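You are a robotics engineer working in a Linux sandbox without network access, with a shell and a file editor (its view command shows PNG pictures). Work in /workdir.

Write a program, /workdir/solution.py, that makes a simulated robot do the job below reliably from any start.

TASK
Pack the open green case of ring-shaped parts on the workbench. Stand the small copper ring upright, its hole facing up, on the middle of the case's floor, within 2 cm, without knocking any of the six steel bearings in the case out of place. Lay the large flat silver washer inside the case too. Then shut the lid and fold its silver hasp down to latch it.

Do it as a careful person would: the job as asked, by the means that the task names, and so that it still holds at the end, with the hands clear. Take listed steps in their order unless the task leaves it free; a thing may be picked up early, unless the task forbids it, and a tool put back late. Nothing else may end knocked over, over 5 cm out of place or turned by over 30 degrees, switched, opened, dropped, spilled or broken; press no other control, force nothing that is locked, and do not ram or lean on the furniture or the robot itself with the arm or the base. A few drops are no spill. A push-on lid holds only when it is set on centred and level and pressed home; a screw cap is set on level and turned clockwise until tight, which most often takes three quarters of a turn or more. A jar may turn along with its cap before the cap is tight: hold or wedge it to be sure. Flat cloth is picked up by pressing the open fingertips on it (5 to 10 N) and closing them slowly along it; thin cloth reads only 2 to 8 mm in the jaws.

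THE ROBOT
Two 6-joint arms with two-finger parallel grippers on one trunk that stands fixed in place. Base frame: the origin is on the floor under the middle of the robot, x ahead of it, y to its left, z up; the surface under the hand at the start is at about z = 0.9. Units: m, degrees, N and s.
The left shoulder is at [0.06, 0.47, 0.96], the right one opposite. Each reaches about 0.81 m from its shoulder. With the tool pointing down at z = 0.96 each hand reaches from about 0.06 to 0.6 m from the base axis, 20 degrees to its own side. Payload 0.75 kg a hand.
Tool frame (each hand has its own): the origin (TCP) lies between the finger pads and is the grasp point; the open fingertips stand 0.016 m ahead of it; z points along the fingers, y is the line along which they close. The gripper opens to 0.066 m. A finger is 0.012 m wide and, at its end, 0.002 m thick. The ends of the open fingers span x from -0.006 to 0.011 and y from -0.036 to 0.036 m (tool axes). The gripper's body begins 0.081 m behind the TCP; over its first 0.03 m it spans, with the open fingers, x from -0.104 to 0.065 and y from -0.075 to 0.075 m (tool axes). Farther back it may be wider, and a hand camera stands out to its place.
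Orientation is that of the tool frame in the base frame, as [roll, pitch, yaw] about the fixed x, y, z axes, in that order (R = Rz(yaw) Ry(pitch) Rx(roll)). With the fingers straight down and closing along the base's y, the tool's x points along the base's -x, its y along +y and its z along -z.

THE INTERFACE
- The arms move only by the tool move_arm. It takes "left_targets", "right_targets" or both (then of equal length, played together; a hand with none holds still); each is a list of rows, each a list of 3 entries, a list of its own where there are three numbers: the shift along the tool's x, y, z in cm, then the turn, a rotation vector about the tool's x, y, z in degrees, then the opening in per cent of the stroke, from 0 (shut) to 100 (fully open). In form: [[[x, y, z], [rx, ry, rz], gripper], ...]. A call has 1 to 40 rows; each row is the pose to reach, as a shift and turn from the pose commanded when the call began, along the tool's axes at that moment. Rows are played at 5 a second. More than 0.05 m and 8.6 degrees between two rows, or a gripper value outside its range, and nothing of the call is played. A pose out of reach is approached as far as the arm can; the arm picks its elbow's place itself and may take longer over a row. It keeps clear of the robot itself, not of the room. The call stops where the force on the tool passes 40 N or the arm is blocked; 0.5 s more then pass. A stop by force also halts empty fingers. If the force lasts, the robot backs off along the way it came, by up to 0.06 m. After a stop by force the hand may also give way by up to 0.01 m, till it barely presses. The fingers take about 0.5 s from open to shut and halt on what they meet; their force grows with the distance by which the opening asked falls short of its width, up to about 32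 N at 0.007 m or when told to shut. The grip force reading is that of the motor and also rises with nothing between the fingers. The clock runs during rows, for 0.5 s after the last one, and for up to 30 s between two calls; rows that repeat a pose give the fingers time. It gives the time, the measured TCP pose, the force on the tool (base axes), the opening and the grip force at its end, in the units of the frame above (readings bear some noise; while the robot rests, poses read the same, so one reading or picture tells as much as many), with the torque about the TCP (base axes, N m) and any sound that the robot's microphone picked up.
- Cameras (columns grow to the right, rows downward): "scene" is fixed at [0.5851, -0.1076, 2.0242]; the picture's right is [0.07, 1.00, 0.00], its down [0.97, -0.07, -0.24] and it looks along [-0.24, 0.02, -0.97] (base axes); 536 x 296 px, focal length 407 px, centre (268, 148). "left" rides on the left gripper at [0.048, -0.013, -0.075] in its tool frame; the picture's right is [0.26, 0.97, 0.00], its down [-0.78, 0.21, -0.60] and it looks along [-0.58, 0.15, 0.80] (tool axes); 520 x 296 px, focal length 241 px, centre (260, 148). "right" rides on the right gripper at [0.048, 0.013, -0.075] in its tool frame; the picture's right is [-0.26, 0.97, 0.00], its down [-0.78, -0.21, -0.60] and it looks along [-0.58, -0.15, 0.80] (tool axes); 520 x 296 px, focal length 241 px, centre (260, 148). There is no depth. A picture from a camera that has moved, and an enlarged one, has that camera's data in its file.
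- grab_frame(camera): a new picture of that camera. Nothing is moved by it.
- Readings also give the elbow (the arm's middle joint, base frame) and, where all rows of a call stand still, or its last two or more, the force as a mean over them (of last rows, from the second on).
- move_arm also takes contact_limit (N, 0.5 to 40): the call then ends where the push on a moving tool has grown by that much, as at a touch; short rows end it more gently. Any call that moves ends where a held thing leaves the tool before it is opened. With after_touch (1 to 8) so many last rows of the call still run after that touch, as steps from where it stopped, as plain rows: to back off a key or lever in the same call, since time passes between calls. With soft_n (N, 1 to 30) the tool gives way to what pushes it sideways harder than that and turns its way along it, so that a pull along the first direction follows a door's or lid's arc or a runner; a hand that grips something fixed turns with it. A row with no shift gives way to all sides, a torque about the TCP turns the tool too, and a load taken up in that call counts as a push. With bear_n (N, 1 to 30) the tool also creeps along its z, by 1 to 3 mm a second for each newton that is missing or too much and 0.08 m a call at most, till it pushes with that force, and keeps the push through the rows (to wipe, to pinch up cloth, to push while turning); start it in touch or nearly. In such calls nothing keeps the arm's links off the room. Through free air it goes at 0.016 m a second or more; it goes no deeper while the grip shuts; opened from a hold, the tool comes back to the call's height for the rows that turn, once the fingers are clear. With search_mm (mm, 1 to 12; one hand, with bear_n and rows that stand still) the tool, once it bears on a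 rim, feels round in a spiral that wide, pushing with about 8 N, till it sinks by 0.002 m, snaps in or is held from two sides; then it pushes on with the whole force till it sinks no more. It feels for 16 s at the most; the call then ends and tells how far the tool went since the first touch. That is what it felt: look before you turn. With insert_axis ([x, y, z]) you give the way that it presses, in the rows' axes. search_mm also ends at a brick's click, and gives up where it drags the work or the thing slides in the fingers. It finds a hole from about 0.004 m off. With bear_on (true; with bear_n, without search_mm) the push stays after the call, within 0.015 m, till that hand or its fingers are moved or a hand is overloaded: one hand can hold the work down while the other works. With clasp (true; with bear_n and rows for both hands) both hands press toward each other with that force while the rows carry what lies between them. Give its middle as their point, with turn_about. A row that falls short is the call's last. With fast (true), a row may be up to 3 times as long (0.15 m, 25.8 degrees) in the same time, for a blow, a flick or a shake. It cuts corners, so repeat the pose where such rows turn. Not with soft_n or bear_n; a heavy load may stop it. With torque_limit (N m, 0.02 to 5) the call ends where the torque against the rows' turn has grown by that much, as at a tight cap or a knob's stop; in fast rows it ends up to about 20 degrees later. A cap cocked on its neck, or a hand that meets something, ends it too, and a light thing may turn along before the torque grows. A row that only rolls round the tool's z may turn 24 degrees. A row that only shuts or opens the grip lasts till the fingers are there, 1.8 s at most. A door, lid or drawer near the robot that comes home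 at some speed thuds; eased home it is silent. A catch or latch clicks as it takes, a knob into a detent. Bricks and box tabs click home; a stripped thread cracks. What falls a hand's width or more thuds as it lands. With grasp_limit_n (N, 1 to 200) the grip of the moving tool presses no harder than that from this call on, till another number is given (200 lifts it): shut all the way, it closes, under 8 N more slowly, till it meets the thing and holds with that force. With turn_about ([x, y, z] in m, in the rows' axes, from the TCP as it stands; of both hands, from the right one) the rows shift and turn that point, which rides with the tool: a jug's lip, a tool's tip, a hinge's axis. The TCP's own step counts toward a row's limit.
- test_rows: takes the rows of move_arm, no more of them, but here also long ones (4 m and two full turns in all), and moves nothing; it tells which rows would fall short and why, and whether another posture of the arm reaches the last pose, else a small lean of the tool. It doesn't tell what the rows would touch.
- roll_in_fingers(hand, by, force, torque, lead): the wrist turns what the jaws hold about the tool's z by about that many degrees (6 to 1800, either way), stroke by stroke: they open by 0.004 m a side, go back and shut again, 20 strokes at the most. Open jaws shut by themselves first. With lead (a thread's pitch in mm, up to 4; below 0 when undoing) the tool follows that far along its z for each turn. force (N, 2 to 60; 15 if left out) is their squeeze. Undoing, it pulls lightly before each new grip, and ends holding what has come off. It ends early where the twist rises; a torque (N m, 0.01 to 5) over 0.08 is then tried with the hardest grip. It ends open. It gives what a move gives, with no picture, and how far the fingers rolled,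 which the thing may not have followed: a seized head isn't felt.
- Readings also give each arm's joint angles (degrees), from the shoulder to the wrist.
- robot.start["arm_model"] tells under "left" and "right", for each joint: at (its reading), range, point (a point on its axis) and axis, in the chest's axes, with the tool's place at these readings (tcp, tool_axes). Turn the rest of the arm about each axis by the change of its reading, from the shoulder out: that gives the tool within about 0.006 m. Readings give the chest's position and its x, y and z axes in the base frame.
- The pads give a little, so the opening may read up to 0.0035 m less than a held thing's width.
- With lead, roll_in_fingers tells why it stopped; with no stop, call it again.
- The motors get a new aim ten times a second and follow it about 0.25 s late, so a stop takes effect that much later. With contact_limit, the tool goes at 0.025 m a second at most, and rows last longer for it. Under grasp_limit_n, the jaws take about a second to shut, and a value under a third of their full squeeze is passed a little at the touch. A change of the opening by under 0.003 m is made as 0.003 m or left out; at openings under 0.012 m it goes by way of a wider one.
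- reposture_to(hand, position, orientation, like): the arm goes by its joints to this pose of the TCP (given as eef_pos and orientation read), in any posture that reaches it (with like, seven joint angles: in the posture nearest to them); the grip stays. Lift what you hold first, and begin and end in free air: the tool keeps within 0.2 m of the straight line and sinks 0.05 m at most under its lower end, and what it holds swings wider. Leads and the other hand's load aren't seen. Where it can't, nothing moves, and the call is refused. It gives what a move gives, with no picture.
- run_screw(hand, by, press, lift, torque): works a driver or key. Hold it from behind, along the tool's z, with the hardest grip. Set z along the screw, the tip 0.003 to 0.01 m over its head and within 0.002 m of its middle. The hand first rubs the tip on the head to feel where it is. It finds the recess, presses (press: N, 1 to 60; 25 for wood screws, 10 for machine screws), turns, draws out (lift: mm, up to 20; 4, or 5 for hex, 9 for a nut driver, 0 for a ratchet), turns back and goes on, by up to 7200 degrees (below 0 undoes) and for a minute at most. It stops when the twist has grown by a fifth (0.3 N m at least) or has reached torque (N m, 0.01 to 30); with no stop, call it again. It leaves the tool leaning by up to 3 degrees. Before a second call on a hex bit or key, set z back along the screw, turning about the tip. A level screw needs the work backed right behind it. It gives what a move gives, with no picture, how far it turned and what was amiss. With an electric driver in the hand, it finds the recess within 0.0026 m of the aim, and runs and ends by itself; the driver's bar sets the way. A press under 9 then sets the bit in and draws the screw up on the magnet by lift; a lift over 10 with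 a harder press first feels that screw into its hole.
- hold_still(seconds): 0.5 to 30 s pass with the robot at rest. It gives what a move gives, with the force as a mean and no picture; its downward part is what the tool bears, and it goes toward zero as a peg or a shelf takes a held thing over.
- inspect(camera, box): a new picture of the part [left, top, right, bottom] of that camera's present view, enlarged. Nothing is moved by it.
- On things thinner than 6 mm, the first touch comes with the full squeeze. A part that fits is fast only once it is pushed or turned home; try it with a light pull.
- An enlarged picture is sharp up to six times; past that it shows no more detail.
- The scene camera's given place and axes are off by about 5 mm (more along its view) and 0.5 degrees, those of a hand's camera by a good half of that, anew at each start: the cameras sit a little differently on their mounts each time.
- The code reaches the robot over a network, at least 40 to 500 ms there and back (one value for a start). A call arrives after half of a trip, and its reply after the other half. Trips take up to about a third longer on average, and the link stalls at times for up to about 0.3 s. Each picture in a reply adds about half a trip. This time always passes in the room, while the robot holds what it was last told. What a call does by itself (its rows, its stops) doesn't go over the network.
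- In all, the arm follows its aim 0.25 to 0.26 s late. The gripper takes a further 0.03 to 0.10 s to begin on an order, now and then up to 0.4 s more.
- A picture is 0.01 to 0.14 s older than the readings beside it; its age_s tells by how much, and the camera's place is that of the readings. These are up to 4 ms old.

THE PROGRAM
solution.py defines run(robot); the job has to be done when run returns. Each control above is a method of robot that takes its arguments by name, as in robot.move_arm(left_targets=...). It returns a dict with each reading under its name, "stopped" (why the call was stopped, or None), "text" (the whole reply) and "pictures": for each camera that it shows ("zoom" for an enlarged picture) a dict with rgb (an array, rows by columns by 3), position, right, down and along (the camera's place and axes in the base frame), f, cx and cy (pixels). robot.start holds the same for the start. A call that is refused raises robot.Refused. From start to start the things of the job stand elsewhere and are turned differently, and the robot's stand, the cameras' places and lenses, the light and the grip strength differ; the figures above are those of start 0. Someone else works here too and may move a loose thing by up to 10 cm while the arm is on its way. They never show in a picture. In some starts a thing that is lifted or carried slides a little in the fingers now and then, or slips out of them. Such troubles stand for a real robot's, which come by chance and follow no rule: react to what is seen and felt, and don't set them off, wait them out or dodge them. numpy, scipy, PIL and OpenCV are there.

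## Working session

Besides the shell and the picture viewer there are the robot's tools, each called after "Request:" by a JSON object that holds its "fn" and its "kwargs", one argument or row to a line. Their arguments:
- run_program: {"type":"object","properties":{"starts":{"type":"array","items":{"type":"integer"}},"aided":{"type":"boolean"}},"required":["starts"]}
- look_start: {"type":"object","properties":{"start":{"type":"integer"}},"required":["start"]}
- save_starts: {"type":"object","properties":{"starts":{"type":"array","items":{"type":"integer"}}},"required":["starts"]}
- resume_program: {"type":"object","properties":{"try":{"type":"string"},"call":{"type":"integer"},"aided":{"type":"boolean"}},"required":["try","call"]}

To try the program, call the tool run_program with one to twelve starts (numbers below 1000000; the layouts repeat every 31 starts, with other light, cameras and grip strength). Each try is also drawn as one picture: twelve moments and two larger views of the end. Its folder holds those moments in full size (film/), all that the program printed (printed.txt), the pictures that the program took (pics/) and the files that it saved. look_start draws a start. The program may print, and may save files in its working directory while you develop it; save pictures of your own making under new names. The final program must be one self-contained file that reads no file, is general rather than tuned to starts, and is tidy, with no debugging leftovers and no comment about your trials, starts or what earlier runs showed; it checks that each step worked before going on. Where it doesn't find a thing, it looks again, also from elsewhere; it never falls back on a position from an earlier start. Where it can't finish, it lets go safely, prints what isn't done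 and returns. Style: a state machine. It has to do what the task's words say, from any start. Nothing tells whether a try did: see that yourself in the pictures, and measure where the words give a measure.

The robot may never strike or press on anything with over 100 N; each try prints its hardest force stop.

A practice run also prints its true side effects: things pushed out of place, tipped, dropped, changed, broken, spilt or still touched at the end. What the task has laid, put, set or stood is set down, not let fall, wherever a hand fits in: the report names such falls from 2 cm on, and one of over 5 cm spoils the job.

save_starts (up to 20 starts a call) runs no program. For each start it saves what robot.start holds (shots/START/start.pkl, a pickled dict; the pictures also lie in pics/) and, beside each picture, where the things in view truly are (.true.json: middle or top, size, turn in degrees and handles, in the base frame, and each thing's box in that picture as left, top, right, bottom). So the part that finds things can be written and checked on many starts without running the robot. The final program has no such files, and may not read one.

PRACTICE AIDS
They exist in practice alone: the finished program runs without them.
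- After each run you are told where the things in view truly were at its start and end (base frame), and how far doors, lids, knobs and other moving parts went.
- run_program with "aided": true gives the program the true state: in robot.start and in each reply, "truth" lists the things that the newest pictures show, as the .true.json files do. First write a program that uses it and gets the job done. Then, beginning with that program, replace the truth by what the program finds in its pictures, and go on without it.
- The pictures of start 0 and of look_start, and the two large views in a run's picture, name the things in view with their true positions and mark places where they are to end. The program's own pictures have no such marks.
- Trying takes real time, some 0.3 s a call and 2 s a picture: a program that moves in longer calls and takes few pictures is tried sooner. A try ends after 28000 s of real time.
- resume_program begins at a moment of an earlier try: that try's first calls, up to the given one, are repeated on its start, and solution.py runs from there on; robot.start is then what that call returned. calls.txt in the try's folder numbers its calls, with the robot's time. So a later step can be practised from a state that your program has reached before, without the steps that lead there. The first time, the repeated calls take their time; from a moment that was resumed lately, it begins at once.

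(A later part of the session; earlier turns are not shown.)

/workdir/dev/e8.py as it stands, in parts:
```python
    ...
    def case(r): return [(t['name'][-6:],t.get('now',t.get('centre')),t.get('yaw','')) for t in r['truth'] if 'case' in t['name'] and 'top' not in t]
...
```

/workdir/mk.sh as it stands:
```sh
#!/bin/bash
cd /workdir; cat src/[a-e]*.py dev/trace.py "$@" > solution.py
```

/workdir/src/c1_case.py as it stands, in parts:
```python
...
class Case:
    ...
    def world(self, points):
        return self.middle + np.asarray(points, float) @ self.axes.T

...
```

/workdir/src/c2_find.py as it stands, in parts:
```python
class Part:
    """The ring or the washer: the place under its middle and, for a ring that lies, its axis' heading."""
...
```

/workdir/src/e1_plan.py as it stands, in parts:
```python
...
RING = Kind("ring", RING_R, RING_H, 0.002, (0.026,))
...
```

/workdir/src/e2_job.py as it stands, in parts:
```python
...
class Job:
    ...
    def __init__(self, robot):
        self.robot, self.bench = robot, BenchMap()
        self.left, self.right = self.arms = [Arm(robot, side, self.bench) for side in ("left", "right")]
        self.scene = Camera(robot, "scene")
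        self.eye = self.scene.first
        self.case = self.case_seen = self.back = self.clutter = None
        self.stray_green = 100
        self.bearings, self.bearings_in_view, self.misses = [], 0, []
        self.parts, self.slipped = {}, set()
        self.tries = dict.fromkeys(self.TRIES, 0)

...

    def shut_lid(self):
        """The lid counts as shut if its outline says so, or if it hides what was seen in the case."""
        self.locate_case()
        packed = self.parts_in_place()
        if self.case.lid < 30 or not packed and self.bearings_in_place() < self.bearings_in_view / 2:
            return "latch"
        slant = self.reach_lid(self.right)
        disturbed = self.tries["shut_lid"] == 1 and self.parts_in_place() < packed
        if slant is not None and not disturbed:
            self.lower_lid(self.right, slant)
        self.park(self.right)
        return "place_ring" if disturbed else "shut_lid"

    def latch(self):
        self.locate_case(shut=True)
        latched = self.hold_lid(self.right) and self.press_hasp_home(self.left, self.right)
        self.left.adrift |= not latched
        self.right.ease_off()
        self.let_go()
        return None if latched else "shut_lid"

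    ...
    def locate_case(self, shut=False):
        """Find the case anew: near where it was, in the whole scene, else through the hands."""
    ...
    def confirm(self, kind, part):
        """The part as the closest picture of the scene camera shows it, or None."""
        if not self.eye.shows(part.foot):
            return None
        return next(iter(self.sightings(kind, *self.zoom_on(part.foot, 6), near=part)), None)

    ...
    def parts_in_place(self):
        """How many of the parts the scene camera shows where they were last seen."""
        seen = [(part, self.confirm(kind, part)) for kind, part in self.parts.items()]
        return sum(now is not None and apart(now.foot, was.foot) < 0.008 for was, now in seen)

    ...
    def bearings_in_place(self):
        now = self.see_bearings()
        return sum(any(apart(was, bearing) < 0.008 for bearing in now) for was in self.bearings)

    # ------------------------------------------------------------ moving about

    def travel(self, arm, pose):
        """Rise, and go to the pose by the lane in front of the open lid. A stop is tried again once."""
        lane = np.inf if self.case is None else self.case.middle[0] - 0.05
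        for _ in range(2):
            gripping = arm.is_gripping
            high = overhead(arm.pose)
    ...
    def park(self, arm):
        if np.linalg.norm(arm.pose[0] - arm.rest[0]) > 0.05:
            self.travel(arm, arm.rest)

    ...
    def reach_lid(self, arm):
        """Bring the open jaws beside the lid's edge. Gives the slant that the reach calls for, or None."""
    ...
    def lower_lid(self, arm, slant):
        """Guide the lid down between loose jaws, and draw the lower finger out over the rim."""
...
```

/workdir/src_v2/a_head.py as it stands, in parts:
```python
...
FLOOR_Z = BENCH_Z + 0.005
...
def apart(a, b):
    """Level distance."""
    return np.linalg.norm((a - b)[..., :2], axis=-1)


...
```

```bash
cd /workdir && cat src/d_arm.py src/e1_plan.py; cat dev/trace.py
```

```text
# ---------------------------------------------------------------- arms

def finger_solids(opening, length):
    """The last length of both fingers (tool axes)."""
    solids = []
    for side in (-1, 1):
        parts = []
        for back, thick in ((0.0, 0.002), (min(length, 0.03), 0.002 + 0.56 * min(length, 0.03)),
                            (length, 0.002 + min(0.56 * length, 0.03))):
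            half = TIP_HALF + 0.175 * back
            parts.append(box((TIP[0] - half, TIP[0] + half), side * (opening / 2 + np.array([0, thick])),
                             (TIP[2] - back,)))
        solids.append(np.concatenate(parts))
    return solids


def hand_solids(p, R, opening):
    """Fingers, their rail, the bracket, the camera and the motor."""
    parts = finger_solids(opening, 0.06) + [
        box((-0.02, 0.025), np.array([-1, 1]) * (opening / 2 + 0.038), (-0.081, -0.044)),
        box((-0.03, 0.036), (-0.075, 0.075), (-0.11, -0.081)),
        box((-0.118, -0.03), (-0.024, 0.024), (-0.15, -0.085)),
        box((0.036, 0.065), (-0.035, 0.035), (-0.1, -0.063)),
        box((-0.035, 0.035), (-0.035, 0.035), (-0.23, -0.11))]
    return [p + part @ R.T for part in parts]


class Chain:
    """Kinematics of one arm."""

    def __init__(self, model, chest):
        self.used = [i for i, axis in enumerate(model["axis"]) if np.any(axis)]
        self.zero = np.radians(model["at"])[self.used]
        self.limits = np.radians(model["range"])[self.used]
        self.axes = np.array([unit(np.array(model["axis"][i])) for i in self.used])
        self.points = np.array(model["point"])[self.used] + chest
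        self.tcp = np.array(model["tcp"]) + chest
        self.tool = Rot.from_matrix(np.transpose(model["tool_axes"])).as_matrix()

    def forward(self, q):
        """TCP, tool axes, the joints' points and the Jacobian."""
        R, t, axes, points = np.eye(3), np.zeros(3), [], []
        for axis, point, Q in zip(self.axes, self.points, rotmat(self.axes * (q - self.zero)[:, None])):
            axes.append(R @ axis)
            points.append(R @ point + t)
            t, R = t + R @ (point - Q @ point), R @ Q
        tcp, axes, points = R @ self.tcp + t, np.array(axes), np.array(points)
        return tcp, R @ self.tool, points, np.vstack([np.cross(axes, tcp - points).T, axes.T])

    def inverse(self, p, R, q):
        for _ in range(12):
            tcp, axes, _, J = self.forward(q)
            miss = np.r_[p - tcp, rotvec(R @ axes.T)]
            if np.abs(miss).max() < 2e-5:
                break
            q = q + np.clip(np.linalg.solve(J.T @ J + 2e-5 * np.eye(6), J.T @ miss), -0.4, 0.4)
        return q, J

    def posture(self, p, R):
        """Joint angles for a pose, with the elbow up and the wrist bent forward."""
        wrist = p - WRIST_BACK * R[:, 2] - self.points[1]
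        swing = np.arctan2(wrist[1], wrist[0]) * self.axes[0][2]
        q = np.array([swing, 0.3, 1.4, 0.0, 1.2, 0.0])
        q[5] = rotvec(R @ self.forward(q)[1].T) @ self.forward(q)[3][3:, 5]
        for _ in range(3):
            q, _ = self.inverse(p, R, q)
        if q[4] < 0:
            q = q + [0, 0, 0, np.pi, -2 * q[4], np.pi]
        return (q + np.pi) % (2 * np.pi) - np.pi

    def allows(self, p, R):
        q = self.posture(p, R)
        within = np.all((q > self.limits[:, 0] + 0.1) & (q < self.limits[:, 1] - 0.1))
        return within and q[4] > 0.25 and np.linalg.norm(self.forward(q)[0] - p) < 0.002


class Offset:
    """Shift and turn from a hand's reading to its true pose on the map.

    It is put down to an offset in each joint and to the map's own shift and turn, fitted to all looks so far.
    """
    SPREAD = np.r_[np.radians([0.2, 0.4, 0.7, 1.8, 1.5, 1.8]), 0.02, 0.02, 0.003, 0.01]
    NOISE = np.repeat([0.001, 0.004], 3)

    def __init__(self, chain):
        self.chain = chain
        self.weight, self.evidence = np.diag(self.SPREAD ** -2.0), np.zeros(10)
        self.causes, self.unexplained = np.zeros(10), np.zeros(6)

    def effects(self, q):
        tcp, _, _, J = self.chain.forward(q)
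        return np.c_[J, np.eye(6, 3), np.r_[np.cross(UP, tcp), UP]]

    def at(self, q):
        offset = self.effects(q) @ self.causes + self.unexplained
        return offset[:3], rotmat(offset[3:])

    def learn(self, q, shift, twist):
        offset, effects = np.r_[shift, rotvec(twist)], self.effects(q)
        self.weight += effects.T / self.NOISE ** 2 @ effects
        self.evidence += effects.T / self.NOISE ** 2 @ offset
        self.causes = np.linalg.solve(self.weight, self.evidence)
        self.unexplained = offset - effects @ self.causes


class Arm:
    """One arm, driven by true poses in the frame of the bench map."""

    def __init__(self, robot, side, bench):
        self.robot, self.side, self.bench = robot, side, bench
        self.chain = Chain(robot.start["arm_model"][side], np.array(robot.start["chest position"]))
        self.shoulder, self.offset, self.placed_at = self.chain.points[1], Offset(self.chain), None
        self.take_in(robot.start)
        self.aim, self.adrift = self.read, False
        self.rest = (self.shoulder + [0.15, 0, 0.2], tool_axes(0, 0))
        self.grip, self.taken_at = self.opening, None
        self.way, self.trim = np.zeros(6), np.zeros(6)
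        self.camera = Camera(robot, side)
        given, (p, R) = self.camera.first, self.read
        self.mount = (R.T @ (given.pos - p), R.T @ given.axes)
        self.mount_known = False
        self.calibrate_mount(given)

    def take_in(self, reply):
        side = self.side
        self.read = (np.array(reply[side + "_eef_pos"], float), turn("xyz", reply[side + "_orientation"]))
        self.joints = np.radians(reply[side + "_joint angles"])[self.chain.used]
        self.shift, self.twist = self.offset.at(self.joints)
        self.opening = reply[side + "_opening"]

    @property
    def pose(self):
        return self.read[0] + self.shift, self.twist @ self.read[1]

    @property
    def is_gripping(self):
        return self.grip == 0 and self.opening > 0.006

    def solids(self):
        joints = self.chain.forward(self.joints)[2] + self.shift
        cube = box(*[(-0.045, 0.045)] * 3)
        links = [np.vstack([a + cube, b + cube]) for a, b in zip(joints, joints[1:])]
        return hand_solids(*self.pose, self.opening) + links

    def stretch(self, p, R):
        """Distance from the shoulder to the wrist."""
        return np.linalg.norm(p - self.shift - WRIST_BACK * R[:, 2] - self.shoulder)

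    def bearing_of(self, point):
        return np.degrees(np.arctan2(*(point - self.shoulder)[1::-1]))

    def calibrate_mount(self, view):
        """Find the camera's true place on the hand from the outline of the fingertips."""
        view = view.placed(*self.mount)
        tips = finger_solids(self.opening, 0.012)
        near = grow(view.cover(tips), 41)
        red = view.rgb[..., 0]
        level = 0.5 * (np.percentile(red[near], 8) + np.percentile(red[near], 70))
        pixels = outline_of(enlarge(red, 3) < level, 3)
        pixels = pixels[near[tuple(pixels.round().astype(int).T[::-1])]][::2]
        if len(pixels) < 50:
            return
        fingers = finger_solids(self.opening, 0.03)
        offset, miss = fit_outline(view, pixels, lambda x: [f - x for f in fingers], np.zeros(3), 0.001, (6, 2, 0.7))
        if np.mean(miss < 1.0) > 0.6 and np.linalg.norm(offset) < 0.013:
            self.mount, self.mount_known = (self.mount[0] + offset, self.mount[1]), True

    def hand_view(self, view):
        p, R = self.pose
        return view.placed(p + R @ self.mount[0], R @ self.mount[1])

    def unhidden(self, view):
        """Pixels of the hand's camera that the fingers leave free."""
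        bulk = [box((-0.02, 0.03), side * (self.opening / 2 + np.array([0, 0.04])), (-0.06, -0.04)) for side in (-1, 1)]
        return ~grow(view.placed(*self.mount).cover(finger_solids(self.opening, 0.06) + bulk), 9)

    def look(self):
        """Take a picture and correct the hand's pose by it, if it shows enough of the bench."""
        view = self.camera.grab()
        if not self.mount_known and self.opening > 0.03:
            self.calibrate_mount(view)
        free = self.unhidden(view) & ~grow(is_green(view.rgb), 7)
        moved = np.inf if self.placed_at is None else (
            np.linalg.norm(self.read[0] - self.placed_at[0])
            + 0.2 * np.linalg.norm(rotvec(self.read[1] @ self.placed_at[1].T)))
        doubt = np.minimum([0.016, 0.08], np.array([0.001, 0.004]) + moved * np.array([0.025, 0.1]))
        fix = self.bench.register(self.hand_view(view), free, self.pose[0], doubt)
        if fix is not None:
            self.shift, self.twist, self.placed_at = self.shift + fix[:3], rotmat(fix[3:]) @ self.twist, self.read
            self.offset.learn(self.joints, self.shift, self.twist)
        return self.hand_view(view)

    def lead(self, reach):
        """Joint angles by which the command runs ahead, against the joints' friction."""
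        lead = 0.15 * self.way
        lead[1] = -4.1 * reach if self.way[1] < 0 else -0.1
        lead[2] = -0.5 if self.way[2] < 0 else 0.2
        return np.radians(lead) + self.trim

    def commands(self, poses, step):
        """Commanded poses, one a row, that take the hand through the true poses.

        The TCP goes straight; over a wide turn the tool turns as even motions of the joints would turn it.
        """
        p0, R0 = self.read
        q, _ = self.chain.inverse(p0, R0, self.joints)
        result = []
        for p, R in poses:
            wide = np.linalg.norm(rotvec(R0.T @ R)) > 0.5
            q0, q1 = q, self.chain.posture(p - self.shift, R)
            shift, twist = self.offset.at(q1)
            p, R = p - shift, twist.T @ R
            swing = rotvec(R0.T @ R)
            angle = max(np.linalg.norm(swing), wide * np.abs(q1 - q0).max())
            count = int(max(np.linalg.norm(p - p0) / step, angle / min(4 * step, 0.125))) + 1
            for t in np.arange(1, count + 1) / count:
                pt = p0 + t * (p - p0)
                Rt = self.chain.forward(q0 + t * (q1 - q0))[1] if wide and t < 1 else R0 @ rotmat(t * swing)
                wrist = pt - WRIST_BACK * Rt[:, 2] - self.shoulder
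                pt = pt - unit(wrist) * max(0, np.linalg.norm(wrist) - WRIST_REACH - 0.005)
                last, (q, J) = q, self.chain.inverse(pt, Rt, q)
                self.way = np.where(np.abs(q - last) > 0.001, np.sign(q - last), self.way)
                ahead = J @ self.lead(np.linalg.norm((pt - self.shoulder)[:2]))
                result.append((pt + ahead[:3], rotmat(ahead[3:]) @ Rt))
            p0, R0 = p, R
        return result

    def play(self, commands, **options):
        """Send commanded poses as rows. False if the call was cut short."""
        rows, (p0, R0) = [], self.aim
        for p, R in commands:
            swing = rotvec(R0.T @ R)
            count = int(max(np.linalg.norm(p - p0) / 0.045, np.linalg.norm(swing) / 0.14)) + 1
            rows += [(p0 + t * (p - p0), R0 @ rotmat(t * swing)) for t in np.arange(1, count + 1) / count]
            p0, R0 = p, R
        percent = float(np.clip(100 * self.grip / STROKE, 0, 100))
        for first in range(0, len(rows), 40):
            part, (p0, R0) = rows[first:first + 40], self.aim
            targets = [[(R0.T @ (p - p0) * 100).tolist(), np.degrees(rotvec(R0.T @ R)).tolist(), percent]
                       for p, R in part]
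            reply = self.robot.move_arm(**{self.side + "_targets": targets}, **options)
            self.take_in(reply)
            self.aim = part[-1]
            if reply["stopped"] or "out of reach" in reply["text"]:
                self.aim, self.way, self.trim, self.adrift = self.read, np.zeros(6), np.zeros(6), True
                return False
        return True

    def move(self, *poses, step=0.025, **options):
        commands = self.commands(poses, step)
        return self.play(commands + commands[-1:], **options)

    def press_line(self):
        """Down, and a little toward the shoulder, as the soft arm spreads under a load."""
        return unit(-UP - 0.12 * turn("z", self.bearing_of(self.read[0]))[:, 0])

    def bear_down(self, newtons):
        """Press, and keep pressing till the hand is moved."""
        self.adrift = True
        axis = self.aim[1].T @ self.press_line()
        self.play([self.aim] * 8, bear_n=newtons, bear_on=True, insert_axis=axis.tolist())

    def is_bearing(self):
        return self.side + "_still pressing with" in self.robot.hold_still(seconds=0.5)

    def ease_off(self):
        """Lift the hand from a press, whose command may have crept 0.08 m into the work."""
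        self.move((self.pose[0] - 0.11 * self.press_line(), self.pose[1]), step=0.012)

    def anchor(self):
        """In free air, make the commanded pose known again after a stop or a press has shifted it."""
        if self.adrift:
            p, R = self.read
            angles = Rot.from_matrix(R).as_euler("xyz", degrees=True)
            self.take_in(self.robot.reposture_to(hand=self.side, position=p.tolist(), orientation=angles.tolist()))
            self.aim, self.way, self.trim, self.adrift = (p, R), np.zeros(6), np.zeros(6), False

    def settle(self, p, R, within=0.002, tries=3):
        """Work off what the soft joints leave between the hand and the pose, in free air."""
        for _ in range(tries):
            here, axes = self.pose
            miss = np.r_[p - here, rotvec(R @ axes.T)]
            if np.linalg.norm(miss * [1, 1, 0.3, 0.1, 0.1, 0.1]) < within:
                break
            J = self.chain.forward(self.joints)[3]
            change = np.linalg.solve(J.T @ J + 2e-5 * np.eye(6), J.T @ miss)
            gain = np.where(change * self.way < 0, 0.4, 0.9)
            self.trim = np.clip(self.trim + gain * change, -0.025, 0.025)
            if not self.move((p, R)):
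                return False
        return True

    def set_grip(self, opening, **options):
        self.grip = opening
        return self.play([self.aim] * 2, **options)


# ---------------------------------------------------------------- planning

@dataclass(frozen=True)
class Kind:
    """A kind of part: its size, the fingertips' height over its foot (at zero they press), and the
    heights over that from which the hand looks at it."""
    name: str
    radius: float
    height: float
    gap: float
    hovers: tuple

    def opening(self, tight):
        """The jaws' opening round the part: tight to let go of it, and to take it from among the bearings."""
        return 2 * self.radius + (0.009 if tight else 0.017)

    def is_held(self, arm):
        return -0.008 < arm.opening - 2 * self.radius < 0.003

    def grasp(self, foot, heading, lean):
        """Pose of the hand whose fingers close on such a part."""
        R = tool_axes(heading, lean)
        if self.gap > 0:
            pinch = TIP - [0, 0, 0.005]
        else:
            pinch = TIP + [0.7 * TIP_HALF * np.clip(lean / 15, -1, 1), 0, 0]
        p = foot - R @ pinch
        p[2] = foot[2] + self.gap + tips_below(R, 0)
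        return p, R


RING = Kind("ring", RING_R, RING_H, 0.002, (0.026,))
WASHER = Kind("washer", WASHER_R, WASHER_H, 0.0, (0.035, 0.012))


def tips_below(R, opening):
    """How far the lowest corner of the fingertips lies under the TCP."""
    return TIP_SKIN - min((finger @ R.T)[:, 2].min() for finger in finger_solids(opening, 0.03))


def raised(pose, height):
    return pose[0] + height * UP, pose[1]


def overhead(pose):
    """The pose at the height at which the fingers and their load clear the case's walls."""
    return raised(pose, max(0, CARRY_Z - pose[0][2]))


def hand_cloud(opening):
    """Points all over the hand (tool axes)."""
    cloud = []
    for solid in hand_solids(np.zeros(3), np.eye(3), opening):
        spacing = 0.006 if solid[:, 2].max() > 0 else 0.016
        a, b = solid[np.array(np.triu_indices(len(solid), 1))]
        points = (a + np.linspace(0, 1, 13)[:, None, None] * (b - a)).reshape(-1, 3)
        cloud += [solid, points[np.unique((points / spacing).round(), axis=0, return_index=True)[1]]]
    return np.vstack(cloud)


def off_prism(across, along):
    """Signed distance from a prism, given those from its sides and from its ends."""
    return np.hypot(np.maximum(across, 0), np.maximum(along, 0)) + np.minimum(np.maximum(across, along), 0)


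def off_rectangle(points, half):
    return off_prism(*(np.abs(points[:, :2]) - half).T)


def crowding(distances, wanted):
    """Cost of coming nearer than wanted, steep where things would touch."""
    nearest = distances.min()
    return 4 * max(0, 1 - nearest / wanted) ** 2 + 5000 * max(0, 0.003 - nearest)


@dataclass
class Plan:
    """How an arm takes a part and brings it by the gate to the goal.

    take and leave are heading and lean; lifts are the part's heights at even steps from the goal back to the gate.
    """
    cost: float
    arm: Arm
    take: tuple
    leave: tuple
    goal: np.ndarray
    gate: np.ndarray = None
    lifts: list = None


class Planner:
    """Chooses arm, heading and lean so that the hand keeps clear of the case and of what stands about."""
    LEANS = (-25, -15, 0, 10, 18, 25, 30, 35)
    HEADINGS = range(0, 360, 15)
    CLUTTER_H = 0.03

    def __init__(self, arms, case, back, clutter, bits, kind, part, failed):
        """From back on the bench may be full of tools. bits are the small things as (middle, radius, top);
        failed are the headings with which the part was missed before."""
        self.arms, self.case, self.back, self.bits = arms, case, back, bits
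        self.kind, self.part, self.failed = kind, part, failed
        grid = level_grid(BenchMap.CORNER, BenchMap.SHAPE, BENCH_Z)
        free = ~clutter | (apart(grid, part.foot) < kind.radius + 0.01) | case.holds(grid)
        self.room = cv2.distanceTransform(free.astype(np.uint8), cv2.DIST_L2, 3) / 1000
        self.clouds = {"take": hand_cloud(kind.opening(case.holds(part.foot))), "leave": hand_cloud(kind.opening(True))}

    def off_walls(self, points):
        local = self.case.local(points)
        half = np.array([CASE_X, CASE_Y])
        across = np.maximum(off_rectangle(local, half), -off_rectangle(local, half - CASE_WALL))
        return off_prism(across, points[:, 2] - BENCH_Z - CASE_H)

    def off_lid(self, points):
        hinge, axes = self.case.lid_frame(self.case.lid)
        local = (points - hinge) @ axes - [CASE_X, 0, LID_T / 2]
        return off_prism(off_rectangle(local, (CASE_X, CASE_Y)), np.abs(local[:, 2]) - LID_T / 2)

    def off_small_things(self, points):
        cells = np.clip(((points[:, :2] - BenchMap.CORNER) * 1000).astype(int), 0, np.array(BenchMap.SHAPE) - 1)
        z = points[:, 2]
        distances = [off_prism(self.room[tuple(cells.T)], z - BENCH_Z - self.CLUTTER_H)]
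        distances += [off_prism(apart(points, middle) - radius, z - top) for middle, radius, top in self.bits]
        return np.min(distances, 0)

    def cost(self, arm, stage, foot, heading, lean):
        p, R = self.kind.grasp(foot, heading, lean)
        high = overhead((p, R))[0]
        stretch = arm.stretch(high, R)
        roll = abs((heading - arm.bearing_of(p - WRIST_BACK * R[:, 2]) + 180) % 360 - 180)
        if stretch > WRIST_REACH or stretch < 0.22 or roll > 160:
            return np.inf
        points = p + self.clouds[stage] @ R.T
        body = points[self.clouds[stage][:, 2] < -0.04]
        way = np.vstack([points] + [body + high - p - [back, 0, 0] for back in (0, 0.03, 0.06)])
        beyond = np.maximum(points[:, 0] - self.back, 0) * np.minimum(points[:, 2] - BENCH_Z, 0.15)
        repeats = sum(stage == "take" and np.cos(np.radians(heading - other)) > 0.8 for other in self.failed)
        return (crowding(self.off_walls(points), 0.018) + crowding(self.off_lid(way), 0.025)
                + crowding(self.off_small_things(points[points[:, 2] < BENCH_Z + 0.06]), 0.018)
                + crowding(body[:, 2] - foot[2], 0.025) + 2500 * beyond.max()
                + (max(0, stretch - 0.54) / 0.04) ** 2 + (roll / 130) ** 2 + (lean / 35) ** 2 + 2 * repeats)

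    def best(self, arm, stage, foot, lean, headings):
        """Cost and (heading, lean) of the best pose that the joints allow."""
        for cost, heading in sorted((self.cost(arm, stage, foot, heading, lean), heading) for heading in headings):
            if cost < np.inf and arm.chain.allows(*self.kind.grasp(foot, heading, lean)):
                return cost, (heading, lean)
        return np.inf, None

    def grips(self):
        """Headings and lean to take the part, lean to leave it, and a cost.

        A ring that lies is tipped upright between the two leans, or else only brought into the open.
        """
        if self.part.lying is None:
            return [(self.HEADINGS, lean, lean, 0) for lean in self.LEANS]
        square = self.part.lying + np.arange(0, 360, 90)
        return ([(square[::2], lean, lean - np.sign(lean) * 66, 0) for lean in (-35, -28, 28, 35)]
                + [(square, lean, lean, 8) for lean in self.LEANS])

    def carry(self, goal):
        """The best way for one arm to move the part to the goal, or None."""
        plans = []
        for arm in self.arms:
            for headings, lean, final_lean, extra in self.grips():
                first, take = self.best(arm, "take", self.part.foot, lean, headings)
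                if take is not None:
                    second, leave = self.best(arm, "leave", goal, final_lean, self.HEADINGS)
                    plans.append(Plan(first + second + extra, arm, take, leave, goal))
        return min((plan for plan in plans if plan.cost < np.inf), key=lambda plan: plan.cost, default=None)

    def open_spot(self):
        """A free place on the bench beside the case that both arms reach well, near the part."""
        spots = level_grid((0.30, -0.3), (8, 31), BENCH_Z, 0.02).reshape(-1, 3)
        room = np.min([self.off_walls(spots), self.off_lid(spots + 0.1 * UP), self.off_small_things(spots)], 0)
        far = np.max([apart(spots, arm.shoulder) for arm in self.arms], 0)
        cost = 30 * np.maximum(0.065 - room, 0) + 10 * np.maximum(far - 0.56, 0) + apart(spots, self.part.foot)
        return spots[np.argmin(cost + 10 * self.case.holds(spots))]

    def gate(self, plan):
        """The place outside the case's wall from which the part gets to its goal without passing over anything."""
        def cost(gate):
            way = np.linspace(gate, plan.goal, 20)
            room = min((apart(way, middle).min() - radius for middle, radius, _ in self.bits), default=1)
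            stretch = plan.arm.stretch(*overhead(self.kind.grasp(gate, *plan.leave)))
            length = apart(self.part.foot, gate) + apart(gate, plan.goal)
            return length + 20 * max(0, 0.022 - room) + 50 * max(0, stretch - WRIST_REACH + 0.01)

        if self.case.holds(self.part.foot) or not self.case.holds(plan.goal):
            return plan.goal
        front, side = CASE_X + self.kind.radius, CASE_Y + self.kind.radius
        gates = [(0, -side), (0, side)] + [(-front, y) for y in np.linspace(-0.14, 0.14, 29)]
        return min((self.case.world([x, y, FLOOR_Z]) for x, y in gates), key=cost)

    def lifts(self, plan):
        """The least heights at which the hand and its load keep clear of things, from the goal back to the gate."""
        p, R = self.kind.grasp(plan.goal, *plan.leave)
        load = tube(plan.goal + UP * self.kind.height / 2, np.eye(3), self.kind.radius, self.kind.height)
        points = np.vstack([p + self.clouds["leave"] @ R.T, load])

        def room(shift):
            return min(off(points + shift).min() for off in (self.off_walls, self.off_lid, self.off_small_things))

        lifts, lift = [], 0.018
        for shift in np.linspace(np.zeros(3), plan.gate - plan.goal, int(apart(plan.gate, plan.goal) / 0.012) + 1):
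            while p[2] + lift < CARRY_Z and room(shift + lift * UP) < 0.014:
                lift += 0.003
            lifts.append(lift)
        return lifts

    def plan(self, goal):
        """Straight to the goal if one arm does that well, else to a place where the other arm takes over."""
        plan = self.carry(goal) if self.part.lying is None else None
        spot = self.open_spot()
        if plan is None or plan.cost > 9 and apart(spot, self.part.foot) > 0.03:
            relay = self.carry(spot)
            if plan is None or relay is not None and relay.cost + 6 < plan.cost:
                plan = relay
        if plan is not None:
            plan.gate = self.gate(plan)
            plan.lifts = self.lifts(plan)
        return plan



# ---- development only
import pickle as _pk, traceback as _tb
np.set_printoptions(precision=1, suppress=True, linewidth=170)
_T = []
def tr(*a): _T.append(' '.join(str(x) for x in a))
class Tap:
    def __init__(s, robot):
        s._r = robot; s.start = robot.start; s.Refused = robot.Refused; s.log = [('start', {}, robot.start)]; s.last = robot.start; s.seen = {}
    def __getattr__(s, name):
        def f(**k):
            try: r = getattr(s._r, name)(**k)
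            except s.Refused as e: tr('   ! REFUSED', name, e); s.log.append((name, k, {'refused': str(e)})); raise
            s.log.append((name, k, r))
            if 't' in r: s.last = r
            for t in r.get('truth', []):
                key = t['name'] + (str(np.round(np.array(t['centre'][:2]) / 0.012).astype(int)) if 'ball' in t['name'] else '')
                if any(w in t['name'] for w in ('ferrule', 'fender', 'case')) and 'centre' in t:
                    v = (np.round(np.array(t['centre']) * 1000).astype(int).tolist(), t.get('now', ''), t.get('tilt', ''))
                    if 'hasp' in key or 'lid' in key: v = round(t.get('now', 0))
                    if s.seen.get(key) != v: s.seen[key] = v; tr('   = truth', len(s.log) - 1, key, v)
            odd = [l for l in r['text'].split('\n') if not l.startswith(('left_', 'right_', 'chest', 't:', 'taken', 'left joints', 'right joints')) and 'times; it has' not in l]
            if odd: tr('   !', len(s.log) - 1, odd)
            return r
        return f
    def save(s): _pk.dump(s.log, open('log.pkl', 'wb'))
def _f(x):
    if isinstance(x, Part): return 'Part(%s %s %.2f)' % (x.foot * 1000, x.lying if x.lying is None else round(x.lying), x.clarity)
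    if isinstance(x, Plan): return 'Plan(%.1f %s %s %s %s)' % (x.cost, x.arm.side, np.round(x.take), np.round(x.leave), str(np.r_[x.gate[:2], x.goal] * 1000) + ' lifts ' + str(np.round(np.array(x.lifts) * 1000).astype(int)))
    if isinstance(x, Case): return 'Case(%s %.1f %.1f)' % (x.middle[:2] * 1000, x.yaw, x.lid)
    if isinstance(x, Kind): return x.name
    if isinstance(x, list): return '[' + ', '.join(map(_f, x)) + ']'
    if isinstance(x, np.ndarray): return str(x * 1000)
    return str(x)
_tap = [None]
def _wrap(owner, name, extra=None):
    f = owner[name] if isinstance(owner, dict) else getattr(owner, name)
    def g(*a, **k):
        r = f(*a, **k); tr(len(_tap[0].log) - 1, 't%.0f' % _tap[0].last['t'], name, extra(a, r) if extra else _f(r)); return r
    if isinstance(owner, dict): owner[name] = g
    else: setattr(owner, name, g)
for _n in ('survey', 'place_ring', 'place_washer', 'shut_lid', 'latch', 'take', 'carry', 'set_down', 'bearings_in_place', 'parts_in_place', 'case_has_moved', 'hold_lid'): _wrap(Job, _n)
_wrap(Job, 'stroke_hasp', lambda a, r: 'fold_hasp %s %.1f %s' % (r, a[2] * 1000, _f(a[0].case)))
_wrap(Job, 'sightings', lambda a, r: a[1].name + ' ' + _f(r)); _wrap(Planner, 'plan')
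for _n in ('find_case', 'find_hasp'): _wrap(globals(), _n)
_wrap(globals(), 'find_bearings', lambda a, r: [np.round(b[:2] * 1000).astype(int).tolist() for b in r])
_wrap(Arm, 'look', lambda a, r: '%s %s %s %s mount %s' % (a[0].side, a[0].placed_at is not None and a[0].placed_at[0] is a[0].read[0], a[0].shift * 1000, np.degrees(rotvec(a[0].twist)), a[0].mount_known))
_wrap(Arm, 'move', lambda a, r: '%s %s to %s err %s %.1f F %s open %.1f' % (a[0].side[0], r, a[-1][0] * 1000, (a[0].pose[0] - a[-1][0]) * 1000, np.degrees(np.linalg.norm(rotvec(a[0].pose[1] @ a[-1][1].T))), np.array(_tap[0].last[a[0].side + '_contact_force']), a[0].opening * 1000))
_wrap(Arm, 'set_grip', lambda a, r: 'open %.1f' % (a[0].opening * 1000)); _wrap(Arm, 'bear_down', lambda a, r: '%s %s' % (a[0].pose[0] * 1000, _tap[0].last[a[0].side + '_contact_force']))
_run = run
def run(robot):
    _tap[0] = t = Tap(robot)
    try: _run(t)
    except Exception: tr(_tb.format_exc()); raise
    finally: t.save(); open('trace.txt', 'w').write('\n'.join(_T) + '\n')
```

```bash
cd /workdir && python - <<'P'
f='src/e2_job.py'; s=open(f).read()
old=s[s.index('    def shut_lid(self):'):s.index('    def latch(self):')]
new='''    def shut_lid(self):
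        self.locate_case()
        if self.lid_is_shut():
            return "latch"
        packed = self.parts_in_place()
        slant = self.reach_lid(self.right)
        disturbed = self.tries["shut_lid"] == 1 and self.parts_in_place() < packed
        if slant is not None and not disturbed:
            self.lid_guided = True
            self.lower_lid(self.right, slant)
        self.park(self.right)
        return "place_ring" if disturbed else "shut_lid"

'''
s=s.replace(old,new)
s=s.replace('''        self.stray_green = 100
''','''        self.stray_green, self.lid_guided = 100, False
''')
s=s.replace('''        return sum(any(apart(was, bearing) < 0.008 for bearing in now) for was in self.bearings)
''','''        return sum(any(apart(was, bearing) < 0.008 for bearing in now) for was in self.bearings)

    def lid_is_shut(self):
        """True if the outline says so, or if the lid was guided down and now hides the ring and the bearings."""
        if self.case.lid < 30:
            return True
        return (self.lid_guided and self.confirm(RING, Part(self.case.world([0, 0, FLOOR_Z]))) is None
                and self.bearings_in_place() <= self.bearings_in_view / 2)
''')
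open(f,'w').write(s)
P
sed -i "s/'parts_in_place', 'case_has_moved'/'parts_in_place', 'lid_is_shut', 'case_has_moved'/" dev/trace.py; ./mk.sh; python -c "import solution"; cat sm.py; ls runs | tail -5; df -h /workdir | tail -1
```

```text
import sys,glob,pickle,re,numpy as np
np.set_printoptions(precision=0,suppress=True,linewidth=200)
nom=np.array([(x,y) for x in(-40,35) for y in(-80,0,80)])
for run in sorted(sum([glob.glob('runs/%s*'%a) for a in sys.argv[1:]],[])):
    try: log=pickle.load(open(run+'/log.pkl','rb')); T=open(run+'/trace.txt').read()
    except Exception as e: print(run,e); continue
    last={}; worst=0; cases=[]; hasp=None
    for n,k,r in log:
        tr=r.get('truth',[])
        c=[t for t in tr if t['name']=='bearing case']
        for t in tr:
            if t['name']=='bearing case hasp': hasp=t['now']
        if not c: continue
        C=np.array((c[0].get('centre') or c[0]['top'])[:2]); yaw=np.radians(c[0]['yaw']+90); cases.append(np.r_[C*1000,np.degrees(yaw)])
        M=np.array([[np.cos(yaw),np.sin(yaw)],[-np.sin(yaw),np.cos(yaw)]])
        for t in tr:
            if t['name'] in('copper ferrule','fender washer'): last[t['name'][:6]]='%d,%d z%d t%d'%(*(M@(np.array(t['centre'][:2])-C)*1000),round(t['centre'][2]*1000),t['tilt'])
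            if t['name']=='ball bearing': worst=max(worst,np.linalg.norm(M@(np.array(t['centre'][:2])-C)*1000-nom,axis=1).min())
    s='R %s W %s bear %.0f case %s hasp %.1f'%(last.get('copper'),last.get('fender'),worst,cases[-1]-cases[0],hasp) if len(cases)>3 else ''
    t=max(r.get('t',0) for n,k,r in log)
    print(run[5:],'t%.0f'%t,'plans',len(re.findall(' plan ',T)),'slip',T.count('left the tool'),'miss',T.count('take False'),'stops',len(re.findall('stopped|out of reach|REFUSED',T))-T.count('left the tool'),'nolook',len(re.findall(r'look \w+ False',T)),'moved',T.count('moved True'),'lid',T.count('shut_lid shut_lid'),'strokes',len(re.findall(r'fold_hasp',T)),s,'|',open(run+'/printed.txt').read().strip().replace('Done: the ring and the washer are in the case, the lid is shut and the hasp is latched.','ok')[-200:])
042_start310006
042_start310011
042_start310012
042_start310016
042_start345678
/dev/vda        252G  5.7G   76G   7% /
```

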